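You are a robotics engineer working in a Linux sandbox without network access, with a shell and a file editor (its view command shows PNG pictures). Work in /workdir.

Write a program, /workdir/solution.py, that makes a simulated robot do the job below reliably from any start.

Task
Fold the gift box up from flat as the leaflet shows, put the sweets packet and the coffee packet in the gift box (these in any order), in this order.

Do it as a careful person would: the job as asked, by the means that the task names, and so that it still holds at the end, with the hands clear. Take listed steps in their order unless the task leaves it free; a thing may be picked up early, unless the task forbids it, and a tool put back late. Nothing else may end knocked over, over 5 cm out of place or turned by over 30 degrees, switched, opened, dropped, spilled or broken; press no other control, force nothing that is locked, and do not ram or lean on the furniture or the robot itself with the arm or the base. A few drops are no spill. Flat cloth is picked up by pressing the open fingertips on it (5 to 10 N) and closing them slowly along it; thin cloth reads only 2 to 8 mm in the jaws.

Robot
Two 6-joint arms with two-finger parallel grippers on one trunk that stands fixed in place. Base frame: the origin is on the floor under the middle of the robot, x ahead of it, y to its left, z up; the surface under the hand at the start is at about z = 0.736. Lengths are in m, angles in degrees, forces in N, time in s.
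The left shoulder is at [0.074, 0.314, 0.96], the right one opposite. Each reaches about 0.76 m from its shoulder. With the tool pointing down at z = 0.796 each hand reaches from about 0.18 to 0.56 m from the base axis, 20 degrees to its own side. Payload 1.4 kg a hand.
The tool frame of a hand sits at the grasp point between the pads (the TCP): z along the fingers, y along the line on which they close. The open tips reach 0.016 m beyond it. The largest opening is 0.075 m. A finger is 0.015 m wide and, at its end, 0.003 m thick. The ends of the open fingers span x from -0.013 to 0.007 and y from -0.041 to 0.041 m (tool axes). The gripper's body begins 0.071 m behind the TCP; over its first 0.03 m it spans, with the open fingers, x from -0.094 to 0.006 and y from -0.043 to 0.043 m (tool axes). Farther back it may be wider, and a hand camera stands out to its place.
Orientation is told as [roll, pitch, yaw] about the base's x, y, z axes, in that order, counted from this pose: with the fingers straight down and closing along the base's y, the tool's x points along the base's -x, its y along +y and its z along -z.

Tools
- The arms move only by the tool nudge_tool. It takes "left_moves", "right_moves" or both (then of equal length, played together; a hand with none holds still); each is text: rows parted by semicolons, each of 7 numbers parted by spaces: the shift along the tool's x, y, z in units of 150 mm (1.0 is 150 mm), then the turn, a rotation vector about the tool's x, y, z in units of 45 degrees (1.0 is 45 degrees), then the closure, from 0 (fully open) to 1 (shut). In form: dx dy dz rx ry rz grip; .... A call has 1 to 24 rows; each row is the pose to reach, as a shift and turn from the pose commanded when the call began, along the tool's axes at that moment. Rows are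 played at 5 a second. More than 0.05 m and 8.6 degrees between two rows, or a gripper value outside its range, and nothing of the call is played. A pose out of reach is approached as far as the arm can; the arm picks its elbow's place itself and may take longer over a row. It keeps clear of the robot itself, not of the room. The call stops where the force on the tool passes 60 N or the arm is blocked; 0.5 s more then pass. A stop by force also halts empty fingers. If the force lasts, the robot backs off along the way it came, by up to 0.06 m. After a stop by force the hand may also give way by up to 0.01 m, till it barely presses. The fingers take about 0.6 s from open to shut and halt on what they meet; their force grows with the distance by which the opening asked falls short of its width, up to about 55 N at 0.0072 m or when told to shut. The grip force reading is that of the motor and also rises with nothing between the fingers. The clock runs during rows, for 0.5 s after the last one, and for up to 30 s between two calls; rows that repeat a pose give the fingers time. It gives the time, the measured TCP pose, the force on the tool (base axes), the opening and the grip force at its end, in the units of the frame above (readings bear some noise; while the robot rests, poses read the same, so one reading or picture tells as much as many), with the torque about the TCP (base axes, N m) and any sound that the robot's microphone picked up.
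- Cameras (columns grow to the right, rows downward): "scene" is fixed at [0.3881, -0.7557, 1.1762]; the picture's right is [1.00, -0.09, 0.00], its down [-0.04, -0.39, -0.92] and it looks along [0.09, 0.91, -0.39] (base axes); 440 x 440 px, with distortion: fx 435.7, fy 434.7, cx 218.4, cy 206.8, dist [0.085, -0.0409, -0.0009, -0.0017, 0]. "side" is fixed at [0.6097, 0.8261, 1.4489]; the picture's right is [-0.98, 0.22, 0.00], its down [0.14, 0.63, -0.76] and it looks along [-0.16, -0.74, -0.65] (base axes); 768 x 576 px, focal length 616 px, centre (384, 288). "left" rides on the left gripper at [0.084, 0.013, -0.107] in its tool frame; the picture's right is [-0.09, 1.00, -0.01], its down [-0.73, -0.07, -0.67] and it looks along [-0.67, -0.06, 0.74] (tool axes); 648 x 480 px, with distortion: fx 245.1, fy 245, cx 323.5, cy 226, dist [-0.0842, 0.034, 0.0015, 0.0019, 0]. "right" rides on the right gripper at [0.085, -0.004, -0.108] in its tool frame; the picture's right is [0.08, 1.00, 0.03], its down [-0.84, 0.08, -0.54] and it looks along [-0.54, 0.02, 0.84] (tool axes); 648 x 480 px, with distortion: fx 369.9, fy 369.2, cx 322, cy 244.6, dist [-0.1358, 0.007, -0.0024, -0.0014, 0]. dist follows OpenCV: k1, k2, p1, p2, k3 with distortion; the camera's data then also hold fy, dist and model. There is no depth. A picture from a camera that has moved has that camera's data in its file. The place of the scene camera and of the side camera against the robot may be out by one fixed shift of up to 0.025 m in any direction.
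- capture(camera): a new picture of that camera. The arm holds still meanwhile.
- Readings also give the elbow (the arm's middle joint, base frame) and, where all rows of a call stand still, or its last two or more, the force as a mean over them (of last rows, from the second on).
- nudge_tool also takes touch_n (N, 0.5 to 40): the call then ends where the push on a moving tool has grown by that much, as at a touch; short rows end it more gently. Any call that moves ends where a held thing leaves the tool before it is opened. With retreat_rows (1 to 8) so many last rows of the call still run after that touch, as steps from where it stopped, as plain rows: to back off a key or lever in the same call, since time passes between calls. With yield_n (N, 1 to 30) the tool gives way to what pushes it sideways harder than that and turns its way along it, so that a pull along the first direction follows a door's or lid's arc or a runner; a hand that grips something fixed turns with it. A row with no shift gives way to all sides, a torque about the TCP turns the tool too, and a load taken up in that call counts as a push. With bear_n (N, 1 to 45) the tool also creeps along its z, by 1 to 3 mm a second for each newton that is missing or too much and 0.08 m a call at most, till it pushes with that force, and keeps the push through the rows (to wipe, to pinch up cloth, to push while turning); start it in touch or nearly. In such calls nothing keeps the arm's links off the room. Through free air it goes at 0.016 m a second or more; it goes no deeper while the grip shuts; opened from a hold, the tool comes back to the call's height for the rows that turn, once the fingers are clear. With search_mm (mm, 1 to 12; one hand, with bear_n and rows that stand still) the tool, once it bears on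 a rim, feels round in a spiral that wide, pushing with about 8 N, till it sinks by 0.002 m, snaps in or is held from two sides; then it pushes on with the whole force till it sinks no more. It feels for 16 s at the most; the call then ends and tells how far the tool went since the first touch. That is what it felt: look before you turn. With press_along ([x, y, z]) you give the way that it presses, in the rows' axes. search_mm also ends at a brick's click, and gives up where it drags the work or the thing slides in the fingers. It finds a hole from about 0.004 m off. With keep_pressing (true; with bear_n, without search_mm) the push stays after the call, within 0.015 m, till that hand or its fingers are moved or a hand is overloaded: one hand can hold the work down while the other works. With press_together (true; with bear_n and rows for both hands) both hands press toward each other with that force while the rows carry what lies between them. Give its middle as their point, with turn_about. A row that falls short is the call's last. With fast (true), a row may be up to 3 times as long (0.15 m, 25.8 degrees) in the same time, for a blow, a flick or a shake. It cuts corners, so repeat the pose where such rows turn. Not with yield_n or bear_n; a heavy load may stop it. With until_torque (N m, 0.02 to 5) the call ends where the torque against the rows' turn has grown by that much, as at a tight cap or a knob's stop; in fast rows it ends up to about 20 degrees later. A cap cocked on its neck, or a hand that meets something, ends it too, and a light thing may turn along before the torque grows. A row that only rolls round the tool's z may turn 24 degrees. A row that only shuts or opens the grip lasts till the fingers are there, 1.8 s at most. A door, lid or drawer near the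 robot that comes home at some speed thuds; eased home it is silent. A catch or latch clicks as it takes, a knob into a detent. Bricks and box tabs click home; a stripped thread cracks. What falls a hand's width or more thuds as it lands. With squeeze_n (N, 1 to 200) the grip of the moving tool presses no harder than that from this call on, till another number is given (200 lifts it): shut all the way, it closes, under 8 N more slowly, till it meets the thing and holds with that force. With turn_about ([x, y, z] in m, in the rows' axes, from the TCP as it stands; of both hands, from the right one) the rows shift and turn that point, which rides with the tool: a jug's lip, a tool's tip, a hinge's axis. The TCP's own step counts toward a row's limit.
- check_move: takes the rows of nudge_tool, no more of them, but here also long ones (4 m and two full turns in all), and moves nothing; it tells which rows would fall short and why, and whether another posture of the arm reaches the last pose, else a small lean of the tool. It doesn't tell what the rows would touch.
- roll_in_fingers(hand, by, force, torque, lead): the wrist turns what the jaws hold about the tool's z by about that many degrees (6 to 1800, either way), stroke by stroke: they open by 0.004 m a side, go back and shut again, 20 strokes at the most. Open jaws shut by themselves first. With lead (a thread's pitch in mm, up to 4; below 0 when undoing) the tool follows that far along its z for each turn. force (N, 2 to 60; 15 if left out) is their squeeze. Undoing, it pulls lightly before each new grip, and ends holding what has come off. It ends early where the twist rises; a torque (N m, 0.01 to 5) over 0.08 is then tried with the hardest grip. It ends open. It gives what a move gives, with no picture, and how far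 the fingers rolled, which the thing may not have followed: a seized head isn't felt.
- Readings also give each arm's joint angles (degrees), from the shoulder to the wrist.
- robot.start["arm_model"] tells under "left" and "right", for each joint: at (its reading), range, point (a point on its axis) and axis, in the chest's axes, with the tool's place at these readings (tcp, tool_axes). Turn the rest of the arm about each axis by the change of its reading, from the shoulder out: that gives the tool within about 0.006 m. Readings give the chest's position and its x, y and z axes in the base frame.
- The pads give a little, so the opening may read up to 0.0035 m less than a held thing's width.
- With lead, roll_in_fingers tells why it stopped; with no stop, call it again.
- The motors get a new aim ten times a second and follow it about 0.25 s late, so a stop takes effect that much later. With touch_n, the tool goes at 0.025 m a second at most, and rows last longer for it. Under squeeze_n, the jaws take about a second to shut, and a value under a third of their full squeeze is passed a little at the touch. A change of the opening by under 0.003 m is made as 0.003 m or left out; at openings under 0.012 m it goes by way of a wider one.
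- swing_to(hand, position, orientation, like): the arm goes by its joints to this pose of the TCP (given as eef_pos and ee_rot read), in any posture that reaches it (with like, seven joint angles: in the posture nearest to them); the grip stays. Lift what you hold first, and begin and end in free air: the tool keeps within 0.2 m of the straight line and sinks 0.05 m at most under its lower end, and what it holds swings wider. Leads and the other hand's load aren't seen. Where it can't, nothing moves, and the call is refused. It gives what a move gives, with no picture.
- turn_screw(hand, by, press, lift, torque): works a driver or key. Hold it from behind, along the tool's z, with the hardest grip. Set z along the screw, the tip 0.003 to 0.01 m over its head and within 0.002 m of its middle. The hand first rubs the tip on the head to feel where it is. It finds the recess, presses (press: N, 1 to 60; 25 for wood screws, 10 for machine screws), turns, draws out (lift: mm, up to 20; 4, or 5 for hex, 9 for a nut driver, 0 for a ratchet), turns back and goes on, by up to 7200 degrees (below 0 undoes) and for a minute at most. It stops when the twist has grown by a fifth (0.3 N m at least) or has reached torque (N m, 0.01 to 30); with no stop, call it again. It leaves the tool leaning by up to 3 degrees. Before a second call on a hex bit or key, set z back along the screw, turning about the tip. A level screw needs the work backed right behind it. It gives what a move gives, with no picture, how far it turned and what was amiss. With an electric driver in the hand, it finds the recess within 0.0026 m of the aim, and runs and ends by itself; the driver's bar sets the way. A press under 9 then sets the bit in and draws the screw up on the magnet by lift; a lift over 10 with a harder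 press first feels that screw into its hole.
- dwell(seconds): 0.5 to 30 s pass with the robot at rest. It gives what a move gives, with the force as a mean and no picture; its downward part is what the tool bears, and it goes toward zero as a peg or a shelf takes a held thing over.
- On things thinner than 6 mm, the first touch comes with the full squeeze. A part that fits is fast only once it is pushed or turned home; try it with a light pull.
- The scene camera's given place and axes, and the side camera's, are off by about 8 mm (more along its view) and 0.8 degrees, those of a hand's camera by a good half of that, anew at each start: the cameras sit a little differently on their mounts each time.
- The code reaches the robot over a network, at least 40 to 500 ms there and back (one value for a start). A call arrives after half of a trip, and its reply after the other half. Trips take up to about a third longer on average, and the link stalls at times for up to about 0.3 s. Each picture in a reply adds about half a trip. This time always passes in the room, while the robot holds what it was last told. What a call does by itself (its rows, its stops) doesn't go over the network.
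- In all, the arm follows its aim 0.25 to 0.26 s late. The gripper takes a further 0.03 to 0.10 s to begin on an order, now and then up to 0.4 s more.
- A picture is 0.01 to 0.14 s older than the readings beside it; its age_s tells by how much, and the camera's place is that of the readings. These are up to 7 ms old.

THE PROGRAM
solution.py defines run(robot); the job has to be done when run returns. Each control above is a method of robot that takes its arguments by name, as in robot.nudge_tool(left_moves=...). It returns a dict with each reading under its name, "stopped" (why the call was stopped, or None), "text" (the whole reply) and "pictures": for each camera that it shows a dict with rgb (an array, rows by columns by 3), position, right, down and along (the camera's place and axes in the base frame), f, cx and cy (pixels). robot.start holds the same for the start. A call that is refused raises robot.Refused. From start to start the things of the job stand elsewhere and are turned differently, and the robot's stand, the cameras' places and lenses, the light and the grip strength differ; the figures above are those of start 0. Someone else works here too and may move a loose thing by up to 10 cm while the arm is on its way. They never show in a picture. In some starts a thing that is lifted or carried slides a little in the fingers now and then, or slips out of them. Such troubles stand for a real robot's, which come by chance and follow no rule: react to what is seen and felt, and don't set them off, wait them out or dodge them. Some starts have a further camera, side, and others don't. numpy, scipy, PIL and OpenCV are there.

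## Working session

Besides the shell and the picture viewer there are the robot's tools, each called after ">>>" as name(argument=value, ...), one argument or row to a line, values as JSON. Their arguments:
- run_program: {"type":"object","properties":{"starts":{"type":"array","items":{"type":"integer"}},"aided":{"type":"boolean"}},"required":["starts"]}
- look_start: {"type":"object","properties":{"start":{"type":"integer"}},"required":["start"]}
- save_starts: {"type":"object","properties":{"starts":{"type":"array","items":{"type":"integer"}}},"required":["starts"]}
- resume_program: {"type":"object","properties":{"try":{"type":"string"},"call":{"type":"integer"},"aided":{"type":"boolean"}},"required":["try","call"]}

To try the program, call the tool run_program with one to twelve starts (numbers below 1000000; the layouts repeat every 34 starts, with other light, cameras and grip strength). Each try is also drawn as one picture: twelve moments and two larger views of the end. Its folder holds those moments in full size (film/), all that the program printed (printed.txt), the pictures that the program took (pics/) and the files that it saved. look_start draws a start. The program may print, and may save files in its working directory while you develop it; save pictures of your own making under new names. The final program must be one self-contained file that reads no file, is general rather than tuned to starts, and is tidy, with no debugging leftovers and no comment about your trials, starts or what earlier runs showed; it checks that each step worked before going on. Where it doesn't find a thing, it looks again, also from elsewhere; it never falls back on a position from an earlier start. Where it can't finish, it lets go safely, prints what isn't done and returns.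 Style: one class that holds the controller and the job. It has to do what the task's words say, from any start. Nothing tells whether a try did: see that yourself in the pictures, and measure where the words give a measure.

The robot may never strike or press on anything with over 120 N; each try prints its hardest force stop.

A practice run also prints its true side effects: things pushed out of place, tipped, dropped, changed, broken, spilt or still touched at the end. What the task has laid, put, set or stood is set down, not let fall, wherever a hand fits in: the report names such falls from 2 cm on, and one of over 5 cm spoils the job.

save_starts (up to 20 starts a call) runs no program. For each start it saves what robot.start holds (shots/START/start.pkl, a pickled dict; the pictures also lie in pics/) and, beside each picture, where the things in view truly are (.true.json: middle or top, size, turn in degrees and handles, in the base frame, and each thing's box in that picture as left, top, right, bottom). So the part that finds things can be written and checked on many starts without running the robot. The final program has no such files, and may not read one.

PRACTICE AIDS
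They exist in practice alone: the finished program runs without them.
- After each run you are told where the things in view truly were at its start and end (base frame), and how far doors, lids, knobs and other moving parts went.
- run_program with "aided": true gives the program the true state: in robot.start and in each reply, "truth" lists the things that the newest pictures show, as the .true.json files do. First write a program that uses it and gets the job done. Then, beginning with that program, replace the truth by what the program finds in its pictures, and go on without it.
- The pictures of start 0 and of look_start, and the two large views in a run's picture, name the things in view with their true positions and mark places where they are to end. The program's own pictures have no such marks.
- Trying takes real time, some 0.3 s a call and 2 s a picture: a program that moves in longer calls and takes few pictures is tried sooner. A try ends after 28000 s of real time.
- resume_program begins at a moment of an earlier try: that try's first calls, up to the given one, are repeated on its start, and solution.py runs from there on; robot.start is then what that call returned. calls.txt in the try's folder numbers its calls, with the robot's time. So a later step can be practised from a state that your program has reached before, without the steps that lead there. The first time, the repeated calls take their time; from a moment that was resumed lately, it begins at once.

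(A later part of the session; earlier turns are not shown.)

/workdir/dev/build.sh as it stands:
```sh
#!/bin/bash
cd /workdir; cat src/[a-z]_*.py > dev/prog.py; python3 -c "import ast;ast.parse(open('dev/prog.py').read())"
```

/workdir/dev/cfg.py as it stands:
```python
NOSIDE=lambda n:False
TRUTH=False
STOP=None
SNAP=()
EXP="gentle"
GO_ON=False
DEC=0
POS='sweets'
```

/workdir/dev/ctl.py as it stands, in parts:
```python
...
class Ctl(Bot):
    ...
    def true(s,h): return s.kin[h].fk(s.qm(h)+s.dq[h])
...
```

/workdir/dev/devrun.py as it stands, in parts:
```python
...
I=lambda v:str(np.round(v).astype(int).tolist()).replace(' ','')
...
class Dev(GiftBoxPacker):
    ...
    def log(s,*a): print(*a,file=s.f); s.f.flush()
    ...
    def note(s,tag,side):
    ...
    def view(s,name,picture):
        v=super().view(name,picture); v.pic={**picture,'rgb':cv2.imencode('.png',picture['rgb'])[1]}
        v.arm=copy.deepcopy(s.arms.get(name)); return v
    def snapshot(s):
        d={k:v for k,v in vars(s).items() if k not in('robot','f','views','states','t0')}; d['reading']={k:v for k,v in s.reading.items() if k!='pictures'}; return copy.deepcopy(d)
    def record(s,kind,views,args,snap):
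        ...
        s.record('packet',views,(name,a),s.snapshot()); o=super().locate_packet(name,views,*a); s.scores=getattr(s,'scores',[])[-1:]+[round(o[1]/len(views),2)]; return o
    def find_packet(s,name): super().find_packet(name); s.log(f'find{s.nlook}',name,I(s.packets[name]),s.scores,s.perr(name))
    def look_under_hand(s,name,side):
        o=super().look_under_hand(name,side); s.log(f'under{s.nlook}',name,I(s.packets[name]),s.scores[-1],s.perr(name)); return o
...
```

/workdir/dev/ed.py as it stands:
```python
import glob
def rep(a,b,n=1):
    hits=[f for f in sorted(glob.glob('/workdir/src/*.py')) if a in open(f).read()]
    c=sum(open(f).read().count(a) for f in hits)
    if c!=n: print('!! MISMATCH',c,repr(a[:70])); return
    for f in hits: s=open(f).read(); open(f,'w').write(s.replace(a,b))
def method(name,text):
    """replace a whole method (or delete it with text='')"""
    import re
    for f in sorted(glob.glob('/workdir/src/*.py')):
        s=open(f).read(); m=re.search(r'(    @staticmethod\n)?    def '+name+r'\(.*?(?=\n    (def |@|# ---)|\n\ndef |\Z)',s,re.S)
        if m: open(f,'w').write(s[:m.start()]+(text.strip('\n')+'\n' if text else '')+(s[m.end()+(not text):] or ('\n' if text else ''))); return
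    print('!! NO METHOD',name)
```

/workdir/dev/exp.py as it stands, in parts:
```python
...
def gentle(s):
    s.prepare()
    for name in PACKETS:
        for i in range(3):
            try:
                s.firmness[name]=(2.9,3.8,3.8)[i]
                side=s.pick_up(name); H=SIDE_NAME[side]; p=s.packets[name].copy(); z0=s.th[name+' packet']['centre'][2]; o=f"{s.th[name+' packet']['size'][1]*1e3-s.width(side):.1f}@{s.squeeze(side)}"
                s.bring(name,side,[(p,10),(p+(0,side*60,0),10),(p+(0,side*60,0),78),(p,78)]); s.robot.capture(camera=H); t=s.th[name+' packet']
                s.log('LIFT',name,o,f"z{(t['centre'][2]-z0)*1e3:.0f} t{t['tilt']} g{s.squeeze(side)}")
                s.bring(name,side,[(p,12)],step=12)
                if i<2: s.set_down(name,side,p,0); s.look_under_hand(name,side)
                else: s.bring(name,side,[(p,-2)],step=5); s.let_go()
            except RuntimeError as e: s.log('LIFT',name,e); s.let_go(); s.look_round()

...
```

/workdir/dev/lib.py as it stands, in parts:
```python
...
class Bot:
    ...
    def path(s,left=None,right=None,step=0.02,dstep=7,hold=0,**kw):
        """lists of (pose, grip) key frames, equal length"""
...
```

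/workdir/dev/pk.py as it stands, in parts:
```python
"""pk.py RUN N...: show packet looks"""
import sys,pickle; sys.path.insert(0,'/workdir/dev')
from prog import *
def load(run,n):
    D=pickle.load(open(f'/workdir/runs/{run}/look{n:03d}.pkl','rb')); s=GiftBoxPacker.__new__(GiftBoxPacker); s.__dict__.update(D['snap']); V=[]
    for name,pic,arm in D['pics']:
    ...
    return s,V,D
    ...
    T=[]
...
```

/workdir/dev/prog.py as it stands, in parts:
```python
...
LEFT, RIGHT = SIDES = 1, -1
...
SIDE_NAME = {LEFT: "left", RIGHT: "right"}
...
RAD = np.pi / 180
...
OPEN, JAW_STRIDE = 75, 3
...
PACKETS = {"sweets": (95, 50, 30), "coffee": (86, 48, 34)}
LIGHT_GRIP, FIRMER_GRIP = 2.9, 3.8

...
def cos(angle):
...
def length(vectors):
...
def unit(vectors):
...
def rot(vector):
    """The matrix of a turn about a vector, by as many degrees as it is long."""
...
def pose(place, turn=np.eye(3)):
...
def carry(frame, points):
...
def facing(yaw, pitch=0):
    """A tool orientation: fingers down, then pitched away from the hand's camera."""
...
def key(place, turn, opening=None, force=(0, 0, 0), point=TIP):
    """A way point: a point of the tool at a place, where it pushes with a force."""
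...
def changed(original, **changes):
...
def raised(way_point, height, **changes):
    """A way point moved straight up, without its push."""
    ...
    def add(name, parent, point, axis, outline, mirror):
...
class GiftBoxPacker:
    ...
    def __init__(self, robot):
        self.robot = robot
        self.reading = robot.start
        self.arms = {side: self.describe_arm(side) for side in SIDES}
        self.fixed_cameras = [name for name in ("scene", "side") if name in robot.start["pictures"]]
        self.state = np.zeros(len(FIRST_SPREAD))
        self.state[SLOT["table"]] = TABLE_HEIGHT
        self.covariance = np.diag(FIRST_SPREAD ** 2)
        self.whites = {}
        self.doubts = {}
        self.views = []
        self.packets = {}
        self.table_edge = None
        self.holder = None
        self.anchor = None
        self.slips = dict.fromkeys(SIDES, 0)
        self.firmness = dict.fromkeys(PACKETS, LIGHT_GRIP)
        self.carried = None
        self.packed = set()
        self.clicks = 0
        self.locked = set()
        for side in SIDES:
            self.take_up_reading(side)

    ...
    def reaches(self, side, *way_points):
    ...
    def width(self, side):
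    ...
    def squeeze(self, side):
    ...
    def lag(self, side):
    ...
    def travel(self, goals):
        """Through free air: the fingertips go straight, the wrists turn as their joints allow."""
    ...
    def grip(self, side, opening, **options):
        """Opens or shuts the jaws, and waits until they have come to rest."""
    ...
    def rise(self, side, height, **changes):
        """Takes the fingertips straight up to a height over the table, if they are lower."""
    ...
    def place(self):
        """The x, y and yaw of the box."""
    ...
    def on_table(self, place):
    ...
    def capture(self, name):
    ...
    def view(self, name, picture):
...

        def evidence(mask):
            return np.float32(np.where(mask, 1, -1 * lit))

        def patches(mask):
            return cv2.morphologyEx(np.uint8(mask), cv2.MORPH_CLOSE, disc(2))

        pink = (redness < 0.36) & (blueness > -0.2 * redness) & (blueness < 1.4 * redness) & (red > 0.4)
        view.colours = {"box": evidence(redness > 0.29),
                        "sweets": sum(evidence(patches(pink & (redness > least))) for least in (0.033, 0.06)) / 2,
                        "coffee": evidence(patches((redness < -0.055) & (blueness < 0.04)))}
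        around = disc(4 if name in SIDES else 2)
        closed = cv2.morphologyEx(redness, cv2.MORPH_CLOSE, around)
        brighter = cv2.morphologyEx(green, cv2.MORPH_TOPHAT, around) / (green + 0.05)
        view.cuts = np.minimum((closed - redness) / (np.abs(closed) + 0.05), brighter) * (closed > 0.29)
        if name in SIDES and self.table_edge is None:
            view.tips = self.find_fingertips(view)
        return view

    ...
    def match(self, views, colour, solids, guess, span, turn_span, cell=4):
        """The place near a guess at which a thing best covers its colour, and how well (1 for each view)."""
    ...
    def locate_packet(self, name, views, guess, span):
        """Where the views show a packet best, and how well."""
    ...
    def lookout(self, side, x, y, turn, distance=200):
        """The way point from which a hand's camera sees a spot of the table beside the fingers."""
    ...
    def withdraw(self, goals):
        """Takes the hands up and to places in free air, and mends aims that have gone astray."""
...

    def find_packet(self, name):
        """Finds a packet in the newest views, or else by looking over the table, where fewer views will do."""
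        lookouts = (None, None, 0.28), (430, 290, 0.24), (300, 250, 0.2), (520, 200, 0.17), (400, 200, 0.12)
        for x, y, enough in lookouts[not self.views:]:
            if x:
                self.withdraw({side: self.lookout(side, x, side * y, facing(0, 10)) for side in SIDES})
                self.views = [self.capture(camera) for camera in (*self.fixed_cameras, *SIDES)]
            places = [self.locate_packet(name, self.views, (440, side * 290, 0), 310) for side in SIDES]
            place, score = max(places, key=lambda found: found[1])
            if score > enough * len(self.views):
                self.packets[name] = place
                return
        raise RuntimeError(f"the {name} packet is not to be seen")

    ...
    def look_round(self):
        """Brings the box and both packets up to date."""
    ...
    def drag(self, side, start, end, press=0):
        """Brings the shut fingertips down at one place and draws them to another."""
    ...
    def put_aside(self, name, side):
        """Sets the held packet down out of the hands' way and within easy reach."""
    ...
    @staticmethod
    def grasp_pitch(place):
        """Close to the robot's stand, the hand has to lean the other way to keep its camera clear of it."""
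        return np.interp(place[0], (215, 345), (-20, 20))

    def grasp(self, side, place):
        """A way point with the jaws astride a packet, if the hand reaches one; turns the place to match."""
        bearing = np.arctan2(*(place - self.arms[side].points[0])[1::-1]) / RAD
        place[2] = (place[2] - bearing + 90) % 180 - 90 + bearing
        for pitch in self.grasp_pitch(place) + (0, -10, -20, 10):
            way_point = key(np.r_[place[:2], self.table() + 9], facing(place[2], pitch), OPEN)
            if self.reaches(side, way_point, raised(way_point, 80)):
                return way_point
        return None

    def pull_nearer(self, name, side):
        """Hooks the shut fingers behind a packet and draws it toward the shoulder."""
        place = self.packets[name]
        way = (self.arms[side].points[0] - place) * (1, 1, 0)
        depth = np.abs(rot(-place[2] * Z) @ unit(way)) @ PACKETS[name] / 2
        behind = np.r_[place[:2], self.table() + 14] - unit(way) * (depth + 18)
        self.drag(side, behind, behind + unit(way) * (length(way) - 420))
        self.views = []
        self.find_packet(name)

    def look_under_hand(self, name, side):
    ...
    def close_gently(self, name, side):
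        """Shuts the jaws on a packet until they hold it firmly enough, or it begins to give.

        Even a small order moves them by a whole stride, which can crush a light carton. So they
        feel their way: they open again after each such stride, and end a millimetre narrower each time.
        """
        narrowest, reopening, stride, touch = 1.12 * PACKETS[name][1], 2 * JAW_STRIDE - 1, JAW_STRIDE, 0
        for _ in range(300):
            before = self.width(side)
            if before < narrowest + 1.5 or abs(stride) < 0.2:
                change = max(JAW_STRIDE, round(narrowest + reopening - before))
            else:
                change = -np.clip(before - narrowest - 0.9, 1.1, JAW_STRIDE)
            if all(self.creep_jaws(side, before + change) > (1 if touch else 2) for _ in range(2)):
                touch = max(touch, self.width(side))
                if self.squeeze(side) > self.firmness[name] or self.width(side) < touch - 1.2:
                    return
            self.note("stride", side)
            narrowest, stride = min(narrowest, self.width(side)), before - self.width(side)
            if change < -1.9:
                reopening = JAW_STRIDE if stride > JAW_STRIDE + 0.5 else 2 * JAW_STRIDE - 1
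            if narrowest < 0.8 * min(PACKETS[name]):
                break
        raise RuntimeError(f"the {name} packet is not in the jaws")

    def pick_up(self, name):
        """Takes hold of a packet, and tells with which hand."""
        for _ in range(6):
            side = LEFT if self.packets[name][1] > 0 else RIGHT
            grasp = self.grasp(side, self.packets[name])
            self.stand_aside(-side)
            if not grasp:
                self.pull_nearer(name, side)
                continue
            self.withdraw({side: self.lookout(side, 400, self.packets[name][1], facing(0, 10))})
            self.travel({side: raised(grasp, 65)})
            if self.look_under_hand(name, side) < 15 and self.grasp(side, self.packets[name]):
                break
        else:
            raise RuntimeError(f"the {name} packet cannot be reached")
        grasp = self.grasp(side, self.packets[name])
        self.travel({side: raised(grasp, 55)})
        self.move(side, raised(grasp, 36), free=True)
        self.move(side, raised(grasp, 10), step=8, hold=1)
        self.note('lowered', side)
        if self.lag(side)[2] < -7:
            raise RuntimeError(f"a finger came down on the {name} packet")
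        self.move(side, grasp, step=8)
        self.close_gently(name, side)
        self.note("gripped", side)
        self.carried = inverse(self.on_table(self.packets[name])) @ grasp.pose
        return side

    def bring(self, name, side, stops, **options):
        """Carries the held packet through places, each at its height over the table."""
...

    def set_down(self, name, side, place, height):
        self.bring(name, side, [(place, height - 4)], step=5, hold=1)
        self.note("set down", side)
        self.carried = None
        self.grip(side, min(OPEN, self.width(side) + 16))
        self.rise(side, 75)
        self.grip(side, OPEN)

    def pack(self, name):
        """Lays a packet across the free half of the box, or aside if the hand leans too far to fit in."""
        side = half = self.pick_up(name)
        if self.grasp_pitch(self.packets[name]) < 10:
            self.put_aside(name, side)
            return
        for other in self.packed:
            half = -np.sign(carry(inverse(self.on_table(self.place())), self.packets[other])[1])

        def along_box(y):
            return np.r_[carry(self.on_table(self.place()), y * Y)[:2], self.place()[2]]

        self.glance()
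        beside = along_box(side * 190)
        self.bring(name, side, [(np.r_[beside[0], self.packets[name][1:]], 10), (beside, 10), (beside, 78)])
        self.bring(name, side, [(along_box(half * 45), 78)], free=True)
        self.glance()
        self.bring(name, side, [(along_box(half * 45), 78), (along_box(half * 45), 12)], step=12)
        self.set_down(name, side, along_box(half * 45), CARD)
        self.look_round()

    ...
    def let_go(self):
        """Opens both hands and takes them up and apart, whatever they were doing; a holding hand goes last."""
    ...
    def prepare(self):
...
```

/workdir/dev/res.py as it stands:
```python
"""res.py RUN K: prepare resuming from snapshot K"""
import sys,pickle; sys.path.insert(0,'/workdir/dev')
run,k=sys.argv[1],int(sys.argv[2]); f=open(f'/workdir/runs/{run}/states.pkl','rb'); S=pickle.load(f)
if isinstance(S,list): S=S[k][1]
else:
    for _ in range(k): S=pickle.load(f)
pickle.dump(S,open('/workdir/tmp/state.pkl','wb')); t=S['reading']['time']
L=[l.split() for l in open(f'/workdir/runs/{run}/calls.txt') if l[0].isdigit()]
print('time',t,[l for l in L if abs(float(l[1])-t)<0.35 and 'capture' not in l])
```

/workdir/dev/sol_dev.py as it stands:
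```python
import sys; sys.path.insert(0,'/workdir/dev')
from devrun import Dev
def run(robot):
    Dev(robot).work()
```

```bash
cd /workdir && cat > tmp/c2.py <<'EOF'
import sys,glob,re,pickle; sys.path.insert(0,'/workdir/dev')
from pk import *
seen=set(); O={}
for d in sorted(glob.glob('/workdir/runs/*/look009.pkl'))[::-1]:
    run=d.split('/')[-2]
    if run[4:] in seen: continue
    for l in open(f'/workdir/runs/{run}/log.txt'):
        m=re.match(r'find(\d+) coffee \[(.*?)\]',l)
        if m:
            try:
                R=[]
                for n in (int(m[1])-1,int(m[1])):
                    s,V,D=load(run,n); R.append(round(s.locate_packet('coffee',V,*D['args'][1])[1]/len(V),2))
            except Exception as e: break
            seen.add(run[4:]); O[run]=sorted(R)[::-1]; break
for n in range(14,23):
    s,V,D=load('123_start90',n); p,sc=s.locate_packet('coffee',V,*D['args'][1]); print(n,p.round(),round(sc/len(V),2),end='; ')
pickle.dump(O,open(sys.argv[1],'wb'))
EOF
python3 tmp/c2.py tmp/a.pkl; echo; cat > tmp/e.py <<'EOF'
import sys; sys.path.insert(0,'/workdir/dev')
from ed import *
rep('patches((redness < -0.055) & (blueness < 0.04))','patches((redness + np.maximum(blueness, 0) < -0.055) & (blueness < 0.04))')
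EOF
python3 tmp/e.py; dev/build.sh; python3 tmp/c2.py tmp/b.pkl; echo; python3 -c "
import pickle;a,b=[pickle.load(open(f'tmp/{n}.pkl','rb')) for n in 'ab']
print([(k[9:],a[k],b[k]) for k in a if a[k]!=b[k]]); print(sorted(v[0] for v in b.values())[:10],sorted(v[1] for v in b.values())[-6:])"
```

```text
14 [278. 380.   3.] -0.17; 15 [ 223. -375.  -54.] -0.18; 16 [673. 582.   6.] 0.24; 17 [ 244. -570.  -45.] 0.03; 18 [508. 600.  13.] 0.3; 19 [ 197. -346.  -54.] 0.13; 20 [546. 538.  -9.] 0.04; 21 [694. 596.  68.] 0.24; 22 [ 244. -570.  -45.] 0.03; 
14 [278. 380.   3.] -0.17; 15 [ 223. -375.  -54.] -0.18; 16 [207. 438.  61.] 0.02; 17 [ 244. -570.  -45.] 0.03; 18 [156. 504. -13.] 0.02; 19 [ 197. -346.  -54.] 0.13; 20 [552. 535.  -6.] 0.04; 21 [207. 438.  61.] 0.02; 22 [ 244. -570.  -45.] 0.03; 
[('99', [0.62, 0.02], [0.61, 0.02]), ('90', [0.59, 0.2], [0.59, 0.05]), ('150', [0.63, 0.02], [0.61, 0.02]), ('22', [0.47, 0.03], [0.46, 0.03]), ('102', [0.58, 0.01], [0.57, 0.01]), ('41', [0.57, -0.02], [0.47, -0.11]), ('14', [0.47, 0.03], [0.46, 0.03]), ('13', [0.47, -0.17], [0.46, -0.17]), ('12', [0.57, 0.36], [0.57, 0.41]), ('43', [0.53, 0.02], [0.52, 0.02]), ('9', [0.74, 0.04], [0.73, 0.04]), ('11', [0.47, 0.1], [0.47, 0.03]), ('10', [0.86, 0.03], [0.85, 0.03]), ('64', [0.61, -0.1], [0.6, -0.1]), ('57', [0.49, 0.02], [0.43, 0.02]), ('31', [0.46, 0.04], [0.47, 0.04]), ('0', [0.46, -0.06], [0.43, -0.06]), ('4', [0.52, 0.02], [0.53, 0.02])]
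[0.29, 0.29, 0.31, 0.31, 0.39, 0.39, 0.39, 0.4, 0.41, 0.43] [0.04, 0.05, 0.05, 0.07, 0.18, 0.41]
```

```bash
cd /workdir && cat > tmp/e.py <<'EOF'
import sys; sys.path.insert(0,'/workdir/dev')
from ed import *
rep('''        view.colours = {''','''        bottle_green = (redness + np.maximum(blueness, 0) < -0.055) & (blueness < 0.04)
        view.colours = {''')
rep('patches((redness + np.maximum(blueness, 0) < -0.055) & (blueness < 0.04))','patches(bottle_green)')
rep('''        lookouts = (None, None, 0.28), (430, 290, 0.24), (300, 250, 0.2), (520, 200, 0.17), (400, 200, 0.12)
''','''        lookouts = ((None, None, 0.28), (430, 290, 0.24), (300, 250, 0.2), (520, 200, 0.17), (220, 340, 0.12),
                    (400, 200, 0.12))
''')
rep('''                self.withdraw({side: self.lookout(side, x, side * y, facing(0, 10)) for side in SIDES})
''','''                turn = facing(0, self.grasp_pitch(x) - 10)
                self.withdraw({side: self.lookout(side, x, side * y, turn) for side in SIDES})
''')
rep("def grasp_pitch(place):","def grasp_pitch(x):")
rep("np.interp(place[0], (215, 345), (-20, 20))","np.interp(x, (215, 345), (-20, 20))")
rep("self.grasp_pitch(place) +","self.grasp_pitch(place[0]) +")
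rep("self.grasp_pitch(self.packets[name]) <","self.grasp_pitch(self.packets[name][0]) <")
rep('''            self.travel({side: raised(grasp, 65)})
''','''            self.travel({side: self.hovering(grasp, 65)})
''')
rep('''        self.travel({side: raised(grasp, 55)})
''','''        self.travel({side: raised(grasp, 55)})
''')
rep('''    def pull_nearer(self, name, side):''','''    @staticmethod
    def hovering(grasp, height):
        """A way point over a grasp, far enough out for the hand's camera to see past the robot's stand."""
        return changed(grasp, pose=pose((max(0, 250 - grasp.pose[0, 3]), 0, height)) @ grasp.pose)

    def pull_nearer(self, name, side):''')
rep("LIGHT_GRIP, FIRMER_GRIP = 2.9, 3.8","LIGHT_GRIP, FIRMER_GRIP = 3.8, 4.5")
rep('''                    return
            self.note("stride", side)
''','''                    return
            elif self.width(side) < touch - 1.2:
                touch = 0
            self.note("stride", side)
''')
method('set_down','''
    def set_down(self, name, side, place, height):
        """Lowers the held packet and lets go of it; if it has tipped in the jaws, it is first rocked flat."""
        self.bring(name, side, [(place, height - 4)], step=5, hold=1)
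        if self.lag(side)[2] < -11:
            along = 14 * rot(place[2] * Z) @ X
            self.bring(name, side, [(place + way * along, height - 4) for way in (1, -1, 1, 0)], step=5, hold=1)
        self.note("set down", side)
        self.carried = None
        self.grip(side, min(OPEN, self.width(side) + 16))
        self.rise(side, 75)
        self.grip(side, OPEN)
''')
EOF
python3 tmp/e.py; cat >> dev/exp.py <<'EOF'

def hidden(s):
    s.let_go()
    try: s.put_aside('coffee',s.pick_up('coffee')); s.log('ASIDE',s.th['coffee packet']['centre'])
    except RuntimeError as e: s.log('ASIDE',e); s.let_go(); s.look_round()
    tipped(s,False)

def tipped(s,prep=True):
    if prep: s.prepare()
    g=s.grasp
    for name,off in (('sweets',22),('sweets',-25),('coffee',25),('coffee',-25)):
        def shifted(side,place):
            w=g(side,place); return w and changed(w,pose=pose(off*rot(place[2]*Z)@X)@w.pose)
        s.grasp=shifted
        def st(): s.robot.capture(camera=H); t=s.th[name+' packet']; return f"z{(t['centre'][2]-z0)*1e3:.0f} t{t['tilt']} g{s.squeeze(side)} lag{I(s.lag(side))}"
        try:
            side=s.pick_up(name); H=SIDE_NAME[side]; p=s.packets[name].copy(); z0=s.th[name+' packet']['centre'][2]
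            s.bring(name,side,[(p,10),(p,100)],hold=4); o=[st()]
            s.bring(name,side,[(p,12)],step=12); o+=[st()]
            n=s.note; s.note=lambda tag,side:(n(tag,side),o.append(st()) if tag=='set down' else 0)
            s.set_down(name,side,p,0); del s.note; s.log('TIP',name,off,*o,st(),sep=' | '); s.look_under_hand(name,side)
        except RuntimeError as e: s.log('TIP',name,e); s.__dict__.pop('note',0); s.let_go(); s.look_round()
EOF
sed -i "s/if k not in('robot','f','views','states','t0')/if k not in('robot','f','views','states','t0','grasp','note')/" dev/devrun.py; sed -i 's/^EXP=.*/EXP="hidden"/' dev/cfg.py; dev/build.sh; cp dev/sol_dev.py solution.py; python3 dev/res.py 123_start90 16
```

```text
time 419.7 [['305', '419.7', 's', 'nudge_tool']]
```

>>> resume_program(
  try="123_start90",
  call=305,
  aided=true,
)

```text
start 90: the program ran to its end; ended at 492 s after 66 calls; force stops 0; side effects: none; picture: runs/124_start90/film.png
truly, at the start (base frame, m): gift box middle [0.367, -0.139, 0.747], turned -86.0 degrees; sweets packet middle [0.348, 0.305, 0.76], turned -14.0 degrees; gift box inside top [0.371, -0.139, 0.748], turned -86.0 degrees; coffee packet middle [0.245, -0.373, 0.762], turned -18.0 degrees; gift box left front ear middle [0.263, -0.011, 0.747], turned to 0.0 degrees (shut 90.0, open 0.0); gift box left inner wall middle [0.353, 0.062, 0.747], turned to 0.0 degrees (shut 90.0, open 0.0); gift box left wall top middle [0.355, 0.031, 0.747], turned to 0.0 degrees (shut 90.0, open 0.0); gift box left outer wall middle [0.357, -0.002, 0.747], turned to 0.0 degrees (shut 90.0, open 0.0); gift box right front ear middle [0.282, -0.28, 0.747], turned to 0.0 degrees (shut 90.0, open 0.0); gift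 box left back ear middle [0.452, 0.002, 0.747], turned to 0.0 degrees (shut 90.0, open 0.0); gift box front wall middle [0.271, -0.145, 0.747], turned to 0.0 degrees (shut 90.0, open 0.0); gift box right outer wall middle [0.376, -0.276, 0.747], turned to 0.0 degrees (shut 90.0, open 0.0); gift box right wall top middle [0.378, -0.308, 0.747], turned to 0.0 degrees (shut 90.0, open 0.0); gift box right inner wall middle [0.38, -0.34, 0.747], turned to 0.0 degrees (shut 90.0, open 0.0); gift box right back ear middle [0.47, -0.267, 0.747], turned to 0.0 degrees (shut 90.0, open 0.0); gift box back wall middle [0.462, -0.132, 0.747], turned to 0.0 degrees (shut 90.0, open 0.0)
truly, at the end (base frame, m): gift box middle [0.367, -0.139, 0.747], turned -86.0 degrees; sweets packet middle [0.339, 0.31, 0.76], turned -13.0 degrees; gift box inside top [0.371, -0.139, 0.748], turned -86.0 degrees; coffee packet middle [0.178, -0.355, 0.762], turned -18.0 degrees; gift box right outer wall middle [0.376, -0.276, 0.747], turned to 0.0 degrees (shut 90.0, open 0.0); gift box front wall middle [0.271, -0.145, 0.747], turned to 0.0 degrees (shut 90.0, open 0.0); gift box right front ear middle [0.282, -0.28, 0.747], turned to 0.0 degrees (shut 90.0, open 0.0); gift box right wall top middle [0.378, -0.308, 0.747], turned to 0.0 degrees (shut 90.0, open 0.0); gift box left inner wall middle [0.353, 0.062, 0.747], turned to 0.0 degrees (shut 90.0, open 0.0); gift box back wall middle [0.462, -0.132, 0.747], turned to 0.0 degrees (shut 90.0, open 0.0); gift box right inner wall middle [0.38, -0.34, 0.747], turned to 0.0 degrees (shut 90.0, open 0.0); gift box right back ear middle [0.47, -0.267, 0.747], turned to 0.0 degrees (shut 90.0, open 0.0); gift box left wall top middle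 [0.355, 0.031, 0.747], turned to 0.0 degrees (shut 90.0, open 0.0); gift box left outer wall middle [0.357, -0.002, 0.747], turned to 0.0 degrees (shut 90.0, open 0.0); gift box left front ear middle [0.263, -0.011, 0.747], turned to 0.0 degrees (shut 90.0, open 0.0); gift box left back ear middle [0.452, 0.002, 0.747], turned to 0.0 degrees (shut 90.0, open 0.0)
truly, parts that move: gift box left front ear turns from 90 (shut) to 0 (open) degrees: 0 at the start, 0 to 0 on the way, 0 at the end; gift box left inner wall turns from 90 (shut) to 0 (open) degrees: 0 at the start, 0 to 0 on the way, 0 at the end; gift box left wall top turns from 90 (shut) to 0 (open) degrees: 0 at the start, 0 to 0 on the way, 0 at the end; gift box left outer wall turns from 90 (shut) to 0 (open) degrees: 0 at the start, 0 to 0 on the way, 0 at the end; gift box right front ear turns from 90 (shut) to 0 (open) degrees: 0 at the start, 0 to 0 on the way, 0 at the end; gift box left back ear turns from 90 (shut) to 0 (open) degrees: 0 at the start, 0 to 0 on the way, 0 at the end; gift box front wall turns from 90 (shut) to 0 (open) degrees: 0 at the start, 0 to 0 on the way, 0 at the end; gift box right outer wall turns from 90 (shut) to 0 (open) degrees: 0 at the start, 0 to 0 on the way, 0 at the end
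```

```bash
cd /workdir && grep -v "^ALL\|^STRIDES\|brought" runs/124_start90/log.txt | sed 's/m\[0,0,0\] W\[0,0\] //' | cut -c1-190
```

```text
resumed 419.7 419.7
cams ['scene', 'side']
ASIDE the coffee packet is not to be seen
look26 464s q0.94 [373,-137,4] W[0,0] err[6,2,0] z-1
find28 sweets [347,312,-16] [0.42, 0.1] err[8,2,-3]
GAVE UP the coffee packet is not to be seen
time 492 real 79 cpu 14
```

```bash
cd /workdir && python3 dev/pk.py 124_start90:15 124_start90:19 124_start90:23
```

```text
124_start90:15 coffee [ 227. -364.  -36.] -0.18
124_start90:19 coffee [ 174. -579.  -36.] 0.01
124_start90:23 coffee [ 114. -147. -122.] 0.03
```

View /workdir/tmp/m.png

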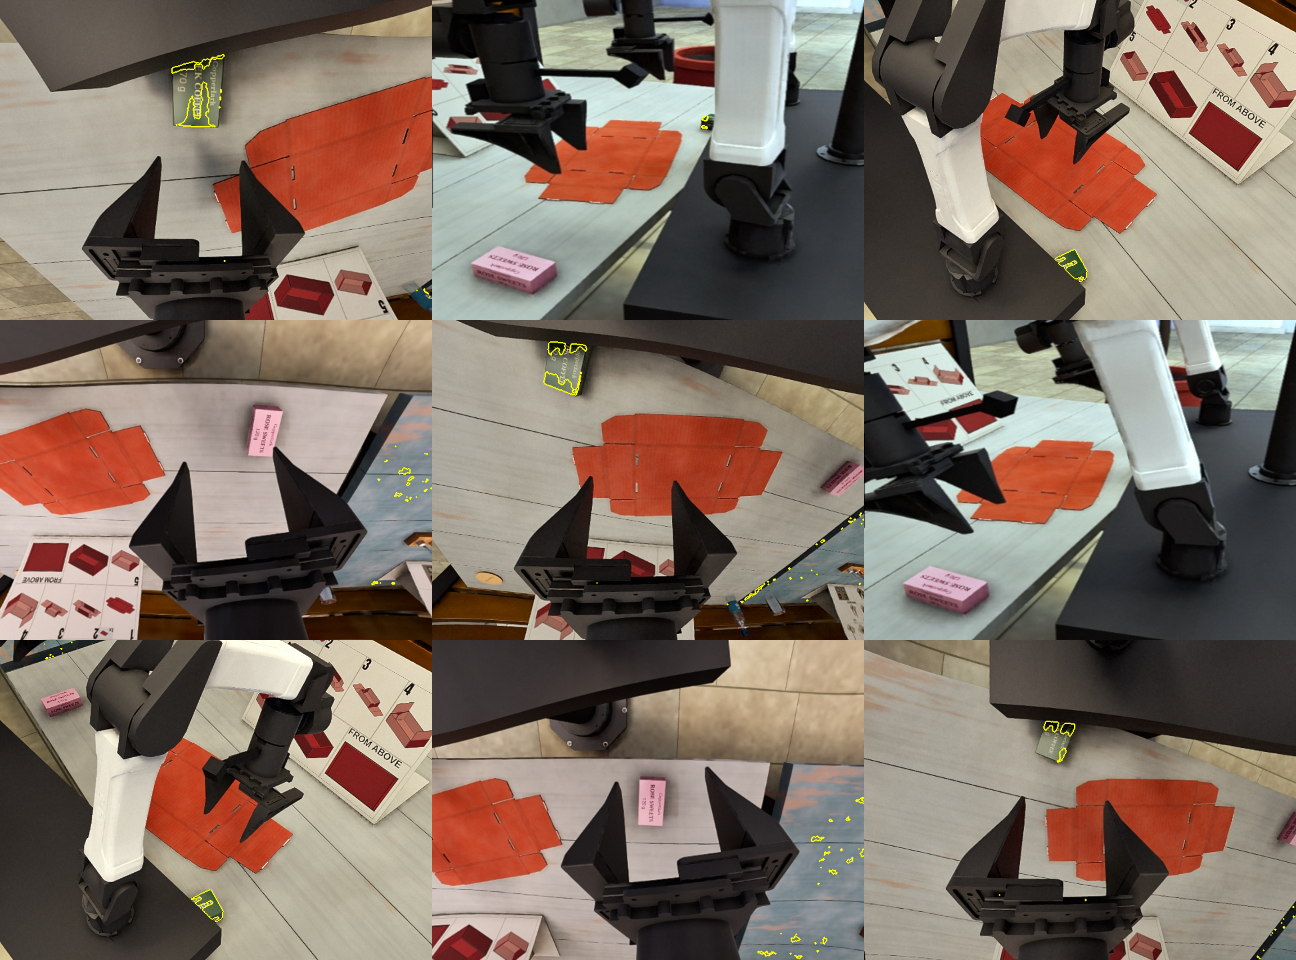

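```bash
cd /workdir && cat > tmp/c3.py <<'EOF'
import sys,glob,re; sys.path.insert(0,'/workdir/dev')
from pk import *
def st(s,v,box):
    rgb=cv2.GaussianBlur(np.float32(v.rgb),(0,0),.7)/s.whites[v.name]; x0,y0,x1,y1=[int(1.5*k) for k in box]; r,g,b=rgb[y0:y1,x0:x1].reshape(-1,3).T
    f=lambda a:str(np.int32(np.percentile(a,[10,50,90])*1000))
    return 'red'+f((r-g)/(r+g+.12))+' blue'+f((b-g)/(b+g+.12))+' g'+f(g)
s,V,D=load('124_start90',15); print(s.whites[-1]); print(st(s,V[0],(178,72,218,124))); print(st(s,V[0],(140,95,170,130)));print(st(s,V[0],(228,60,260,100)))
s,V,D=load('124_start90',23); print(s.whites[-1]); print(st(s,V[3],(178,94,200,116))); print(st(s,V[3],(140,90,165,120)))
EOF
python3 tmp/c3.py
```

```text
[182.4961  175.83673 160.84793]
red[-64 -36  -5] blue[-94 -72 -54] g[504 698 872]
red[0 3 8] blue[-9 -4  0] g[817 947 991]
red[13 20 31] blue[-32 -24 -19] g[470 620 866]
[154.75572 148.77037 134.91205]
red[-42 -22 -15] blue[-70 -46 -33] g[ 778  955 1068]
red[-2  0  3] blue[-2  2  5] g[1074 1112 1134]
```

```bash
cd /workdir && cat > tmp/c2.py <<'EOF'
import sys,glob,re,pickle; sys.path.insert(0,'/workdir/dev')
from pk import *
seen=set(); O={}
for d in sorted(glob.glob('/workdir/runs/*/look009.pkl'))[::-1]:
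    run=d.split('/')[-2]
    if run[:3] in('124','123'): continue
    for l in open(f'/workdir/runs/{run}/log.txt'):
        m=re.match(r'(find|under)(\d+) coffee \[(.*?)\] .*err\[(.*?)\]',l)
        if m and (run[4:],m[1]) not in seen:
            seen.add((run[4:],m[1])); true=np.array(eval(m[3]))-eval(m[4])
            try:
                R=[]
                for n in range(int(m[2])-(m[1]=='find'),int(m[2])+1):
                    s,V,D=load(run,n); p,sc=s.locate_packet('coffee',V,*D['args'][1]); R.append((round(sc/len(V),2),int(length((p-eval(m[3]))[:2])),int((p[2]-true[2]+90)%180-90)))
            except Exception as e: continue
            O[run[9:]+m[1][0]]=sorted(R)[::-1]
for n in range(14,26):
    s,V,D=load('124_start90',n); p,sc=s.locate_packet('coffee',V,*D['args'][1]); print(n,np.int32(p),round(sc/len(V),2),end='; ')
pickle.dump(O,open(sys.argv[1],'wb'))
F=[v for k,v in O.items() if k[-1]=='f']; U=[v for k,v in O.items() if k[-1]=='u']
print('\nfind',len(F),sorted(v[0] for v in F)[:5],'false',sorted(v[1][0] for v in F if v[1][1]>60)[-5:],'\nunder',len(U),sorted(v[0] for v in U)[:5],'shift',sorted(v[0][1] for v in U+F)[-6:],'yaw',sorted(abs(v[0][2]) for v in U)[-6:])
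EOF
python3 tmp/c2.py tmp/a.pkl; cat > tmp/e.py <<'EOF'
import sys; sys.path.insert(0,'/workdir/dev')
from ed import *
rep('bottle_green = (redness + np.maximum(blueness, 0) < -0.055) & (blueness < 0.04)','bottle_green = (redness < -0.015) & (blueness < 0.04) & (redness + blueness < -0.06)')
EOF
python3 tmp/e.py; dev/build.sh; python3 tmp/c2.py tmp/b.pkl
```

```text
Traceback (most recent call last):
  File "/workdir/tmp/c2.py", line 18, in <module>
    s,V,D=load('124_start90',n); p,sc=s.locate_packet('coffee',V,*D['args'][1]); print(n,np.int32(p),round(sc/len(V),2),end='; ')
          ~~~~^^^^^^^^^^^^^^^^^
  File "/workdir/dev/pk.py", line 5, in load
    D=pickle.load(open(f'/workdir/runs/{run}/look{n:03d}.pkl','rb')); s=GiftBoxPacker.__new__(GiftBoxPacker); s.__dict__.update(D['snap']); V=[]
                  ~~~~^^^^^^^^^^^^^^^^^^^^^^^^^^^^^^^^^^^^^^^^^^^^^
FileNotFoundError: [Errno 2] No such file or directory: '/workdir/runs/124_start90/look014.pkl'
Traceback (most recent call last):
  File "/workdir/tmp/c2.py", line 18, in <module>
    s,V,D=load('124_start90',n); p,sc=s.locate_packet('coffee',V,*D['args'][1]); print(n,np.int32(p),round(sc/len(V),2),end='; ')
          ~~~~^^^^^^^^^^^^^^^^^
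  File "/workdir/dev/pk.py", line 5, in load
    D=pickle.load(open(f'/workdir/runs/{run}/look{n:03d}.pkl','rb')); s=GiftBoxPacker.__new__(GiftBoxPacker); s.__dict__.update(D['snap']); V=[]
                  ~~~~^^^^^^^^^^^^^^^^^^^^^^^^^^^^^^^^^^^^^^^^^^^^^
FileNotFoundError: [Errno 2] No such file or directory: '/workdir/runs/124_start90/look014.pkl'
```

```bash
cd /workdir && sed -i 's/for n in range(14,26)/for n in range(15,26,2)/' tmp/c2.py; python3 tmp/c2.py tmp/b.pkl; sed -i 's/bottle_green = .*/bottle_green = (redness + np.maximum(blueness, 0) < -0.055) \& (blueness < 0.04)/' dev/prog.py;  python3 tmp/c2.py tmp/a.pkl; dev/build.sh
```

```text
15 [ 184 -357  -19] 0.56; 17 [ 197 -376   66] 0.06; 19 [ 185 -352  -19] 0.16; 21 [ 167 -276  -90] 0.03; 23 [ 184 -355  -15] 0.17; 25 [ 195 -347  -38] 0.09; 
find 42 [(0.3, 0, 1), (0.35, 1, -5), (0.37, 1, 1), (0.38, 0, 0), (0.43, 1, -2)] false [0.05, 0.06, 0.07, 0.16, 0.33] 
under 36 [(0.72, 0, -1), (0.76, 3, 4), (0.79, 3, 1), (0.8, 1, -1), (0.8, 1, 2)] shift [3, 3, 3, 3, 4, 5] yaw [2, 2, 2, 3, 3, 4]
15 [ 227 -364  -35] -0.18; 17 [ 247 -573  -44] 0.03; 19 [ 174 -579  -35] 0.01; 21 [ 167 -276  -90] 0.03; 23 [ 114 -147 -122] 0.03; 25 [ 195 -346  -38] 0.06; 
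find 42 [(0.29, 0, 1), (0.29, 1, -8), (0.31, 0, 0), (0.31, 0, 1), (0.39, 0, -5)] false [0.05, 0.05, 0.07, 0.18, 0.41] 
under 36 [(0.68, 0, -1), (0.68, 3, 1), (0.74, 0, 1), (0.76, 1, 3), (0.77, 0, -2)] shift [1, 1, 1, 3, 3, 6] yaw [2, 2, 2, 2, 2, 3]
```

```bash
cd /workdir && python3 -c "
import pickle;b=pickle.load(open('tmp/b.pkl','rb'))
print([(k,v) for k,v in b.items() if k[-1]=='f' and v[1][0]>.1])"; ls -d runs/*_start12; grep -m1 "find.* coffee" runs/063_start12/log.txt;  python3 dev/pk.py 063_start12:8 063_start12:9
```

```text
[('12f', [(0.6, 0, 0), (0.33, 1092, -86)]), ('36f', [(0.65, 0, 0), (0.16, 1016, 65)])]
runs/063_start12
runs/089_start12
find9 coffee [405,-442,-6] [0.36, 0.58] err[5,5,1]
063_start12:8 coffee [627. 628. -93.] 0.41
063_start12:9 coffee [ 405. -442.   -6.] 0.6
```

View /workdir/tmp/m.png

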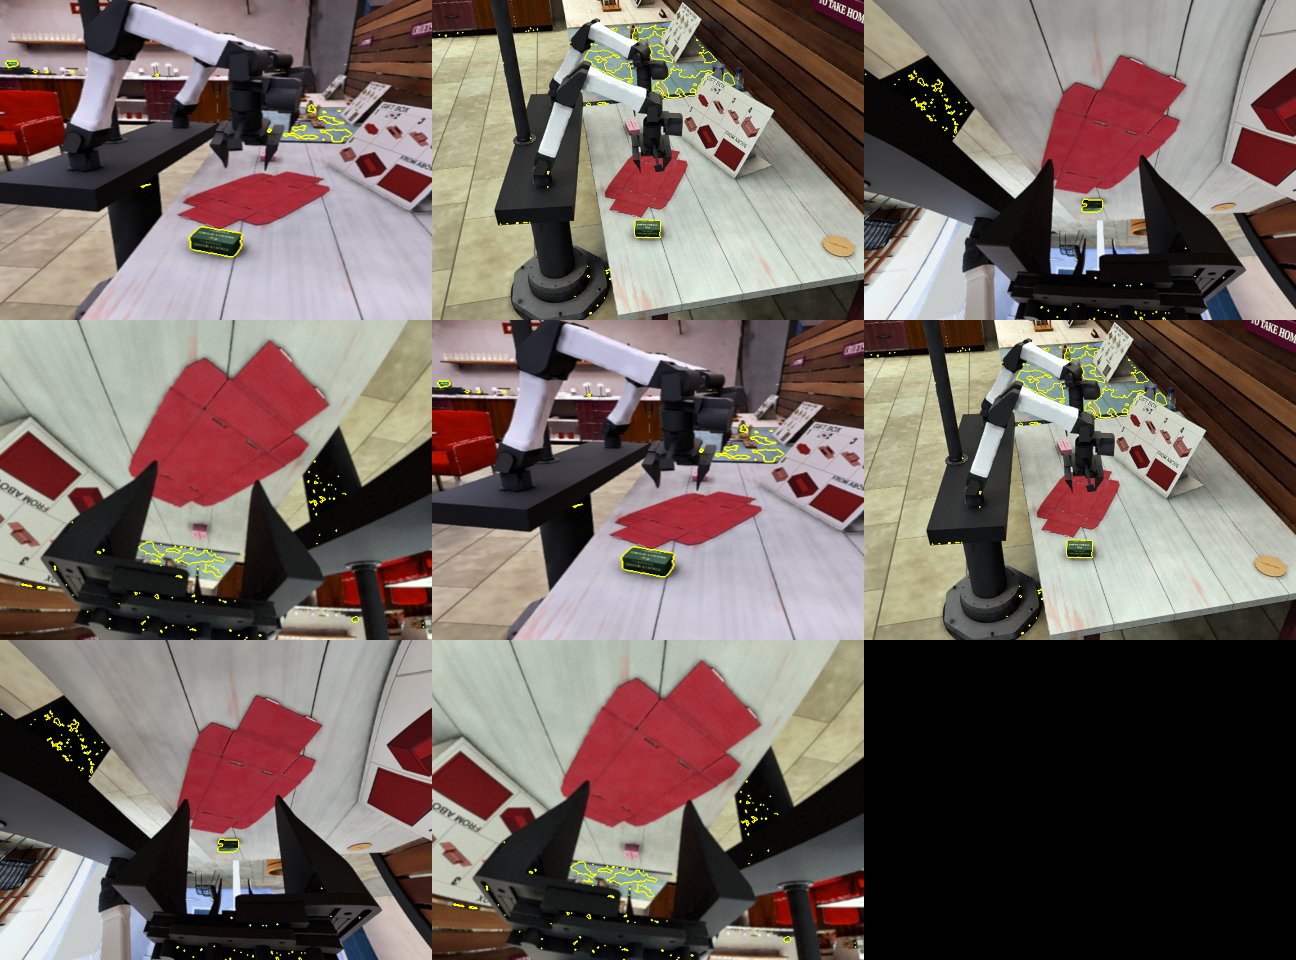

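```bash
cd /workdir && cat > tmp/e.py <<'EOF'
import sys; sys.path.insert(0,'/workdir/dev')
from ed import *
rep('''        self.drag(side, behind, behind + unit(way) * (length(way) - 420))
        self.views = []
        self.find_packet(name)
''','''        self.drag(side, behind, behind + unit(way) * (length(way) - 420))
''')
rep('''        for _ in range(6):
            side = LEFT if self.packets[name][1] > 0 else RIGHT
''','''        for looks in range(7):
            side = LEFT if self.packets[name][1] > 0 else RIGHT
''')
rep('''                self.pull_nearer(name, side)
                continue
''','''                if looks:
                    self.pull_nearer(name, side)
                self.find_packet(name, afresh=True)
                continue
''')
rep('''            self.views = []
            self.find_packet(name)
''','''            self.find_packet(name, afresh=True)
''')
rep("def find_packet(self, name):","def find_packet(self, name, afresh=False):")
rep("lookouts[not self.views:]","lookouts[afresh:]")
EOF
python3 tmp/e.py; sed -i 's/def find_packet(s,name): super().find_packet(name);/def find_packet(s,name,**k): super().find_packet(name,**k);/' dev/devrun.py; dev/build.sh; python3 dev/res.py 123_start90 16
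```

```text
time 419.7 [['305', '419.7', 's', 'nudge_tool']]
```

>>> resume_program(
  try="123_start90",
  call=305,
  aided=true,
)

```text
start 90: the program ran to its end; ended at 573 s after 112 calls; force stops 0; side effects: gift sweets is still touched; picture: runs/125_start90/film.png
truly, at the start (base frame, m): gift box middle [0.367, -0.139, 0.747], turned -86.0 degrees; sweets packet middle [0.348, 0.305, 0.76], turned -14.0 degrees; gift box inside top [0.371, -0.139, 0.748], turned -86.0 degrees; coffee packet middle [0.245, -0.373, 0.762], turned -18.0 degrees; gift box left front ear middle [0.263, -0.011, 0.747], turned to 0.0 degrees (shut 90.0, open 0.0); gift box left inner wall middle [0.353, 0.062, 0.747], turned to 0.0 degrees (shut 90.0, open 0.0); gift box left wall top middle [0.355, 0.031, 0.747], turned to 0.0 degrees (shut 90.0, open 0.0); gift box left outer wall middle [0.357, -0.002, 0.747], turned to 0.0 degrees (shut 90.0, open 0.0); gift box right front ear middle [0.282, -0.28, 0.747], turned to 0.0 degrees (shut 90.0, open 0.0); gift box left back ear middle [0.452, 0.002, 0.747], turned to 0.0 degrees (shut 90.0, open 0.0); gift box front wall middle [0.271, -0.145, 0.747], turned to 0.0 degrees (shut 90.0, open 0.0); gift box right outer wall middle [0.376, -0.276, 0.747], turned to 0.0 degrees (shut 90.0, open 0.0); gift box right wall top middle [0.378, -0.308, 0.747], turned to 0.0 degrees (shut 90.0, open 0.0); gift box right inner wall middle [0.38, -0.34, 0.747], turned to 0.0 degrees (shut 90.0, open 0.0); gift box right back ear middle [0.47, -0.267, 0.747], turned to 0.0 degrees (shut 90.0, open 0.0); gift box back wall middle [0.462, -0.132, 0.747], turned to 0.0 degrees (shut 90.0, open 0.0)
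truly, at the end (base frame, m): gift box middle [0.367, -0.139, 0.747], turned -86.0 degrees; sweets packet middle [0.354, 0.308, 0.83], turned -13.0 degrees; gift box inside top [0.371, -0.139, 0.748], turned -86.0 degrees; coffee packet middle [0.178, -0.355, 0.762], turned -18.0 degrees; gift box right inner wall middle [0.38, -0.34, 0.747], turned to 0.0 degrees (shut 90.0, open 0.0); gift box right wall top middle [0.378, -0.308, 0.747], turned to 0.0 degrees (shut 90.0, open 0.0); gift box right outer wall middle [0.376, -0.276, 0.747], turned to 0.0 degrees (shut 90.0, open 0.0); gift box right back ear middle [0.47, -0.267, 0.747], turned to 0.0 degrees (shut 90.0, open 0.0); gift box right front ear middle [0.282, -0.28, 0.747], turned to 0.0 degrees (shut 90.0, open 0.0); gift box left inner wall middle [0.353, 0.062, 0.747], turned to 0.0 degrees (shut 90.0, open 0.0); gift box back wall middle [0.462, -0.132, 0.747], turned to 0.0 degrees (shut 90.0, open 0.0); gift box front wall middle [0.271, -0.145, 0.747], turned to 0.0 degrees (shut 90.0, open 0.0); gift box left wall top middle [0.355, 0.031, 0.747], turned to 0.0 degrees (shut 90.0, open 0.0); leaflet middle [0.698, -0.27, 0.878], turned -97.0 degrees; gift box left outer wall middle [0.357, -0.002, 0.747], turned to 0.0 degrees (shut 90.0, open 0.0); gift box left back ear middle [0.452, 0.002, 0.747], turned to 0.0 degrees (shut 90.0, open 0.0)
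truly, parts that move: gift box left front ear turns from 90 (shut) to 0 (open) degrees: 0 at the start, 0 to 0 on the way, 0 at the end; gift box left inner wall turns from 90 (shut) to 0 (open) degrees: 0 at the start, 0 to 0 on the way, 0 at the end; gift box left wall top turns from 90 (shut) to 0 (open) degrees: 0 at the start, 0 to 0 on the way, 0 at the end; gift box left outer wall turns from 90 (shut) to 0 (open) degrees: 0 at the start, 0 to 0 on the way, 0 at the end; gift box right front ear turns from 90 (shut) to 0 (open) degrees: 0 at the start, 0 to 0 on the way, 0 at the end; gift box left back ear turns from 90 (shut) to 0 (open) degrees: 0 at the start, 0 to 0 on the way, 0 at the end; gift box front wall turns from 90 (shut) to 0 (open) degrees: 0 at the start, 0 to 0 on the way, 0 at the end; gift box right outer wall turns from 90 (shut) to 0 (open) degrees: 0 at the start, 0 to 0 on the way, 0 at the end
```

```bash
cd /workdir && grep -v "^ALL\|^STRIDES\|brought\|lowered" runs/125_start90/log.txt | sed 's/m\[0,0,0\] W\[0,0\] //' | cut -c1-190
```

```text
resumed 419.7 419.7
cams ['scene', 'side']
under15 coffee [182,-356,-19] 0.51 err[4,-1,-1]
under16 coffee [180,-355,-19] 0.55 err[2,0,-1]
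   !! right hand out of reach, approached as far as the arm can: row 5 (row 5: the arm would meet the robot's body; short by 0.006 m and 0.0 degrees)
ASIDE the robot is in its own way
look17 450s q0.93 [373,-137,4] W[0,0] err[6,2,0] z-1
find19 sweets [347,312,-16] [0.38, 0.03] err[8,2,-3]
find29 coffee [184,-356,-13] [0.05, 0.12] err[6,-1,5]
under30 sweets [347,311,-13] 0.81 err[8,1,0]
  1[gripped] 570s |l [28,440,10] lag[-5,2,-1] F[0,1,4] w46 g3.9
Traceback (most recent call last):
  File "/workdir/dev/devrun.py", line 100, in work
    import exp; getattr(exp,cfg.EXP)(s)
                ~~~~~~~~~~~~~~~~~~~~^^^
  File "/workdir/dev/exp.py", line 109, in hidden
    tipped(s,False)
    ~~~~~~^^^^^^^^^
  File "/workdir/dev/exp.py", line 121, in tipped
    s.bring(name,side,[(p,10),(p,100)],hold=4); o=[st()]
                                                   ~~^^
  File "/workdir/dev/exp.py", line 118, in st
    def st(): s.robot.capture(camera=H); t=s.th[name+' packet']; return f"z{(t['centre'][2]-z0)*1e3:.0f} t{t['tilt']} g{s.squeeze(side)} lag{I(s.lag(side))}"
                                                                                                                                             ^
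NameError: name 'I' is not defined

time 573 real 121 cpu 8
```

```bash
cd /workdir && cat > tmp/e.py <<'EOF'
import sys; sys.path.insert(0,'/workdir/dev')
from ed import *
method('grasp','''
    def grasp(self, side, place):
        """A way point with the jaws astride a packet, if the hand reaches one; turns the place to match.

        A packet that lies partly under the robot's stand is taken by its outer end.
        """
        bearing = np.arctan2(*(place - self.arms[side].points[0])[1::-1]) / RAD
        place[2] = (place[2] - bearing + 90) % 180 - 90 + bearing
        outward = np.clip(218 - place[0], 0, 34) * cos(place[2])
        spot = carry(self.on_table(place), (outward, 0, 9))
        for pitch in self.grasp_pitch(place[0]) + (0, -10, -20, 10):
            way_point = key(spot, facing(place[2], pitch), OPEN)
            if self.reaches(side, way_point, raised(way_point, 80)):
                return way_point
        return None
''')
EOF
python3 tmp/e.py; sed -i "s/^def hidden(s):/I=lambda v:str(np.round(v).astype(int).tolist()).replace(' ','')\ndef hidden(s):/" dev/exp.py; dev/build.sh; python3 dev/res.py 123_start90 16
```

```text
time 419.7 [['305', '419.7', 's', 'nudge_tool']]
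```

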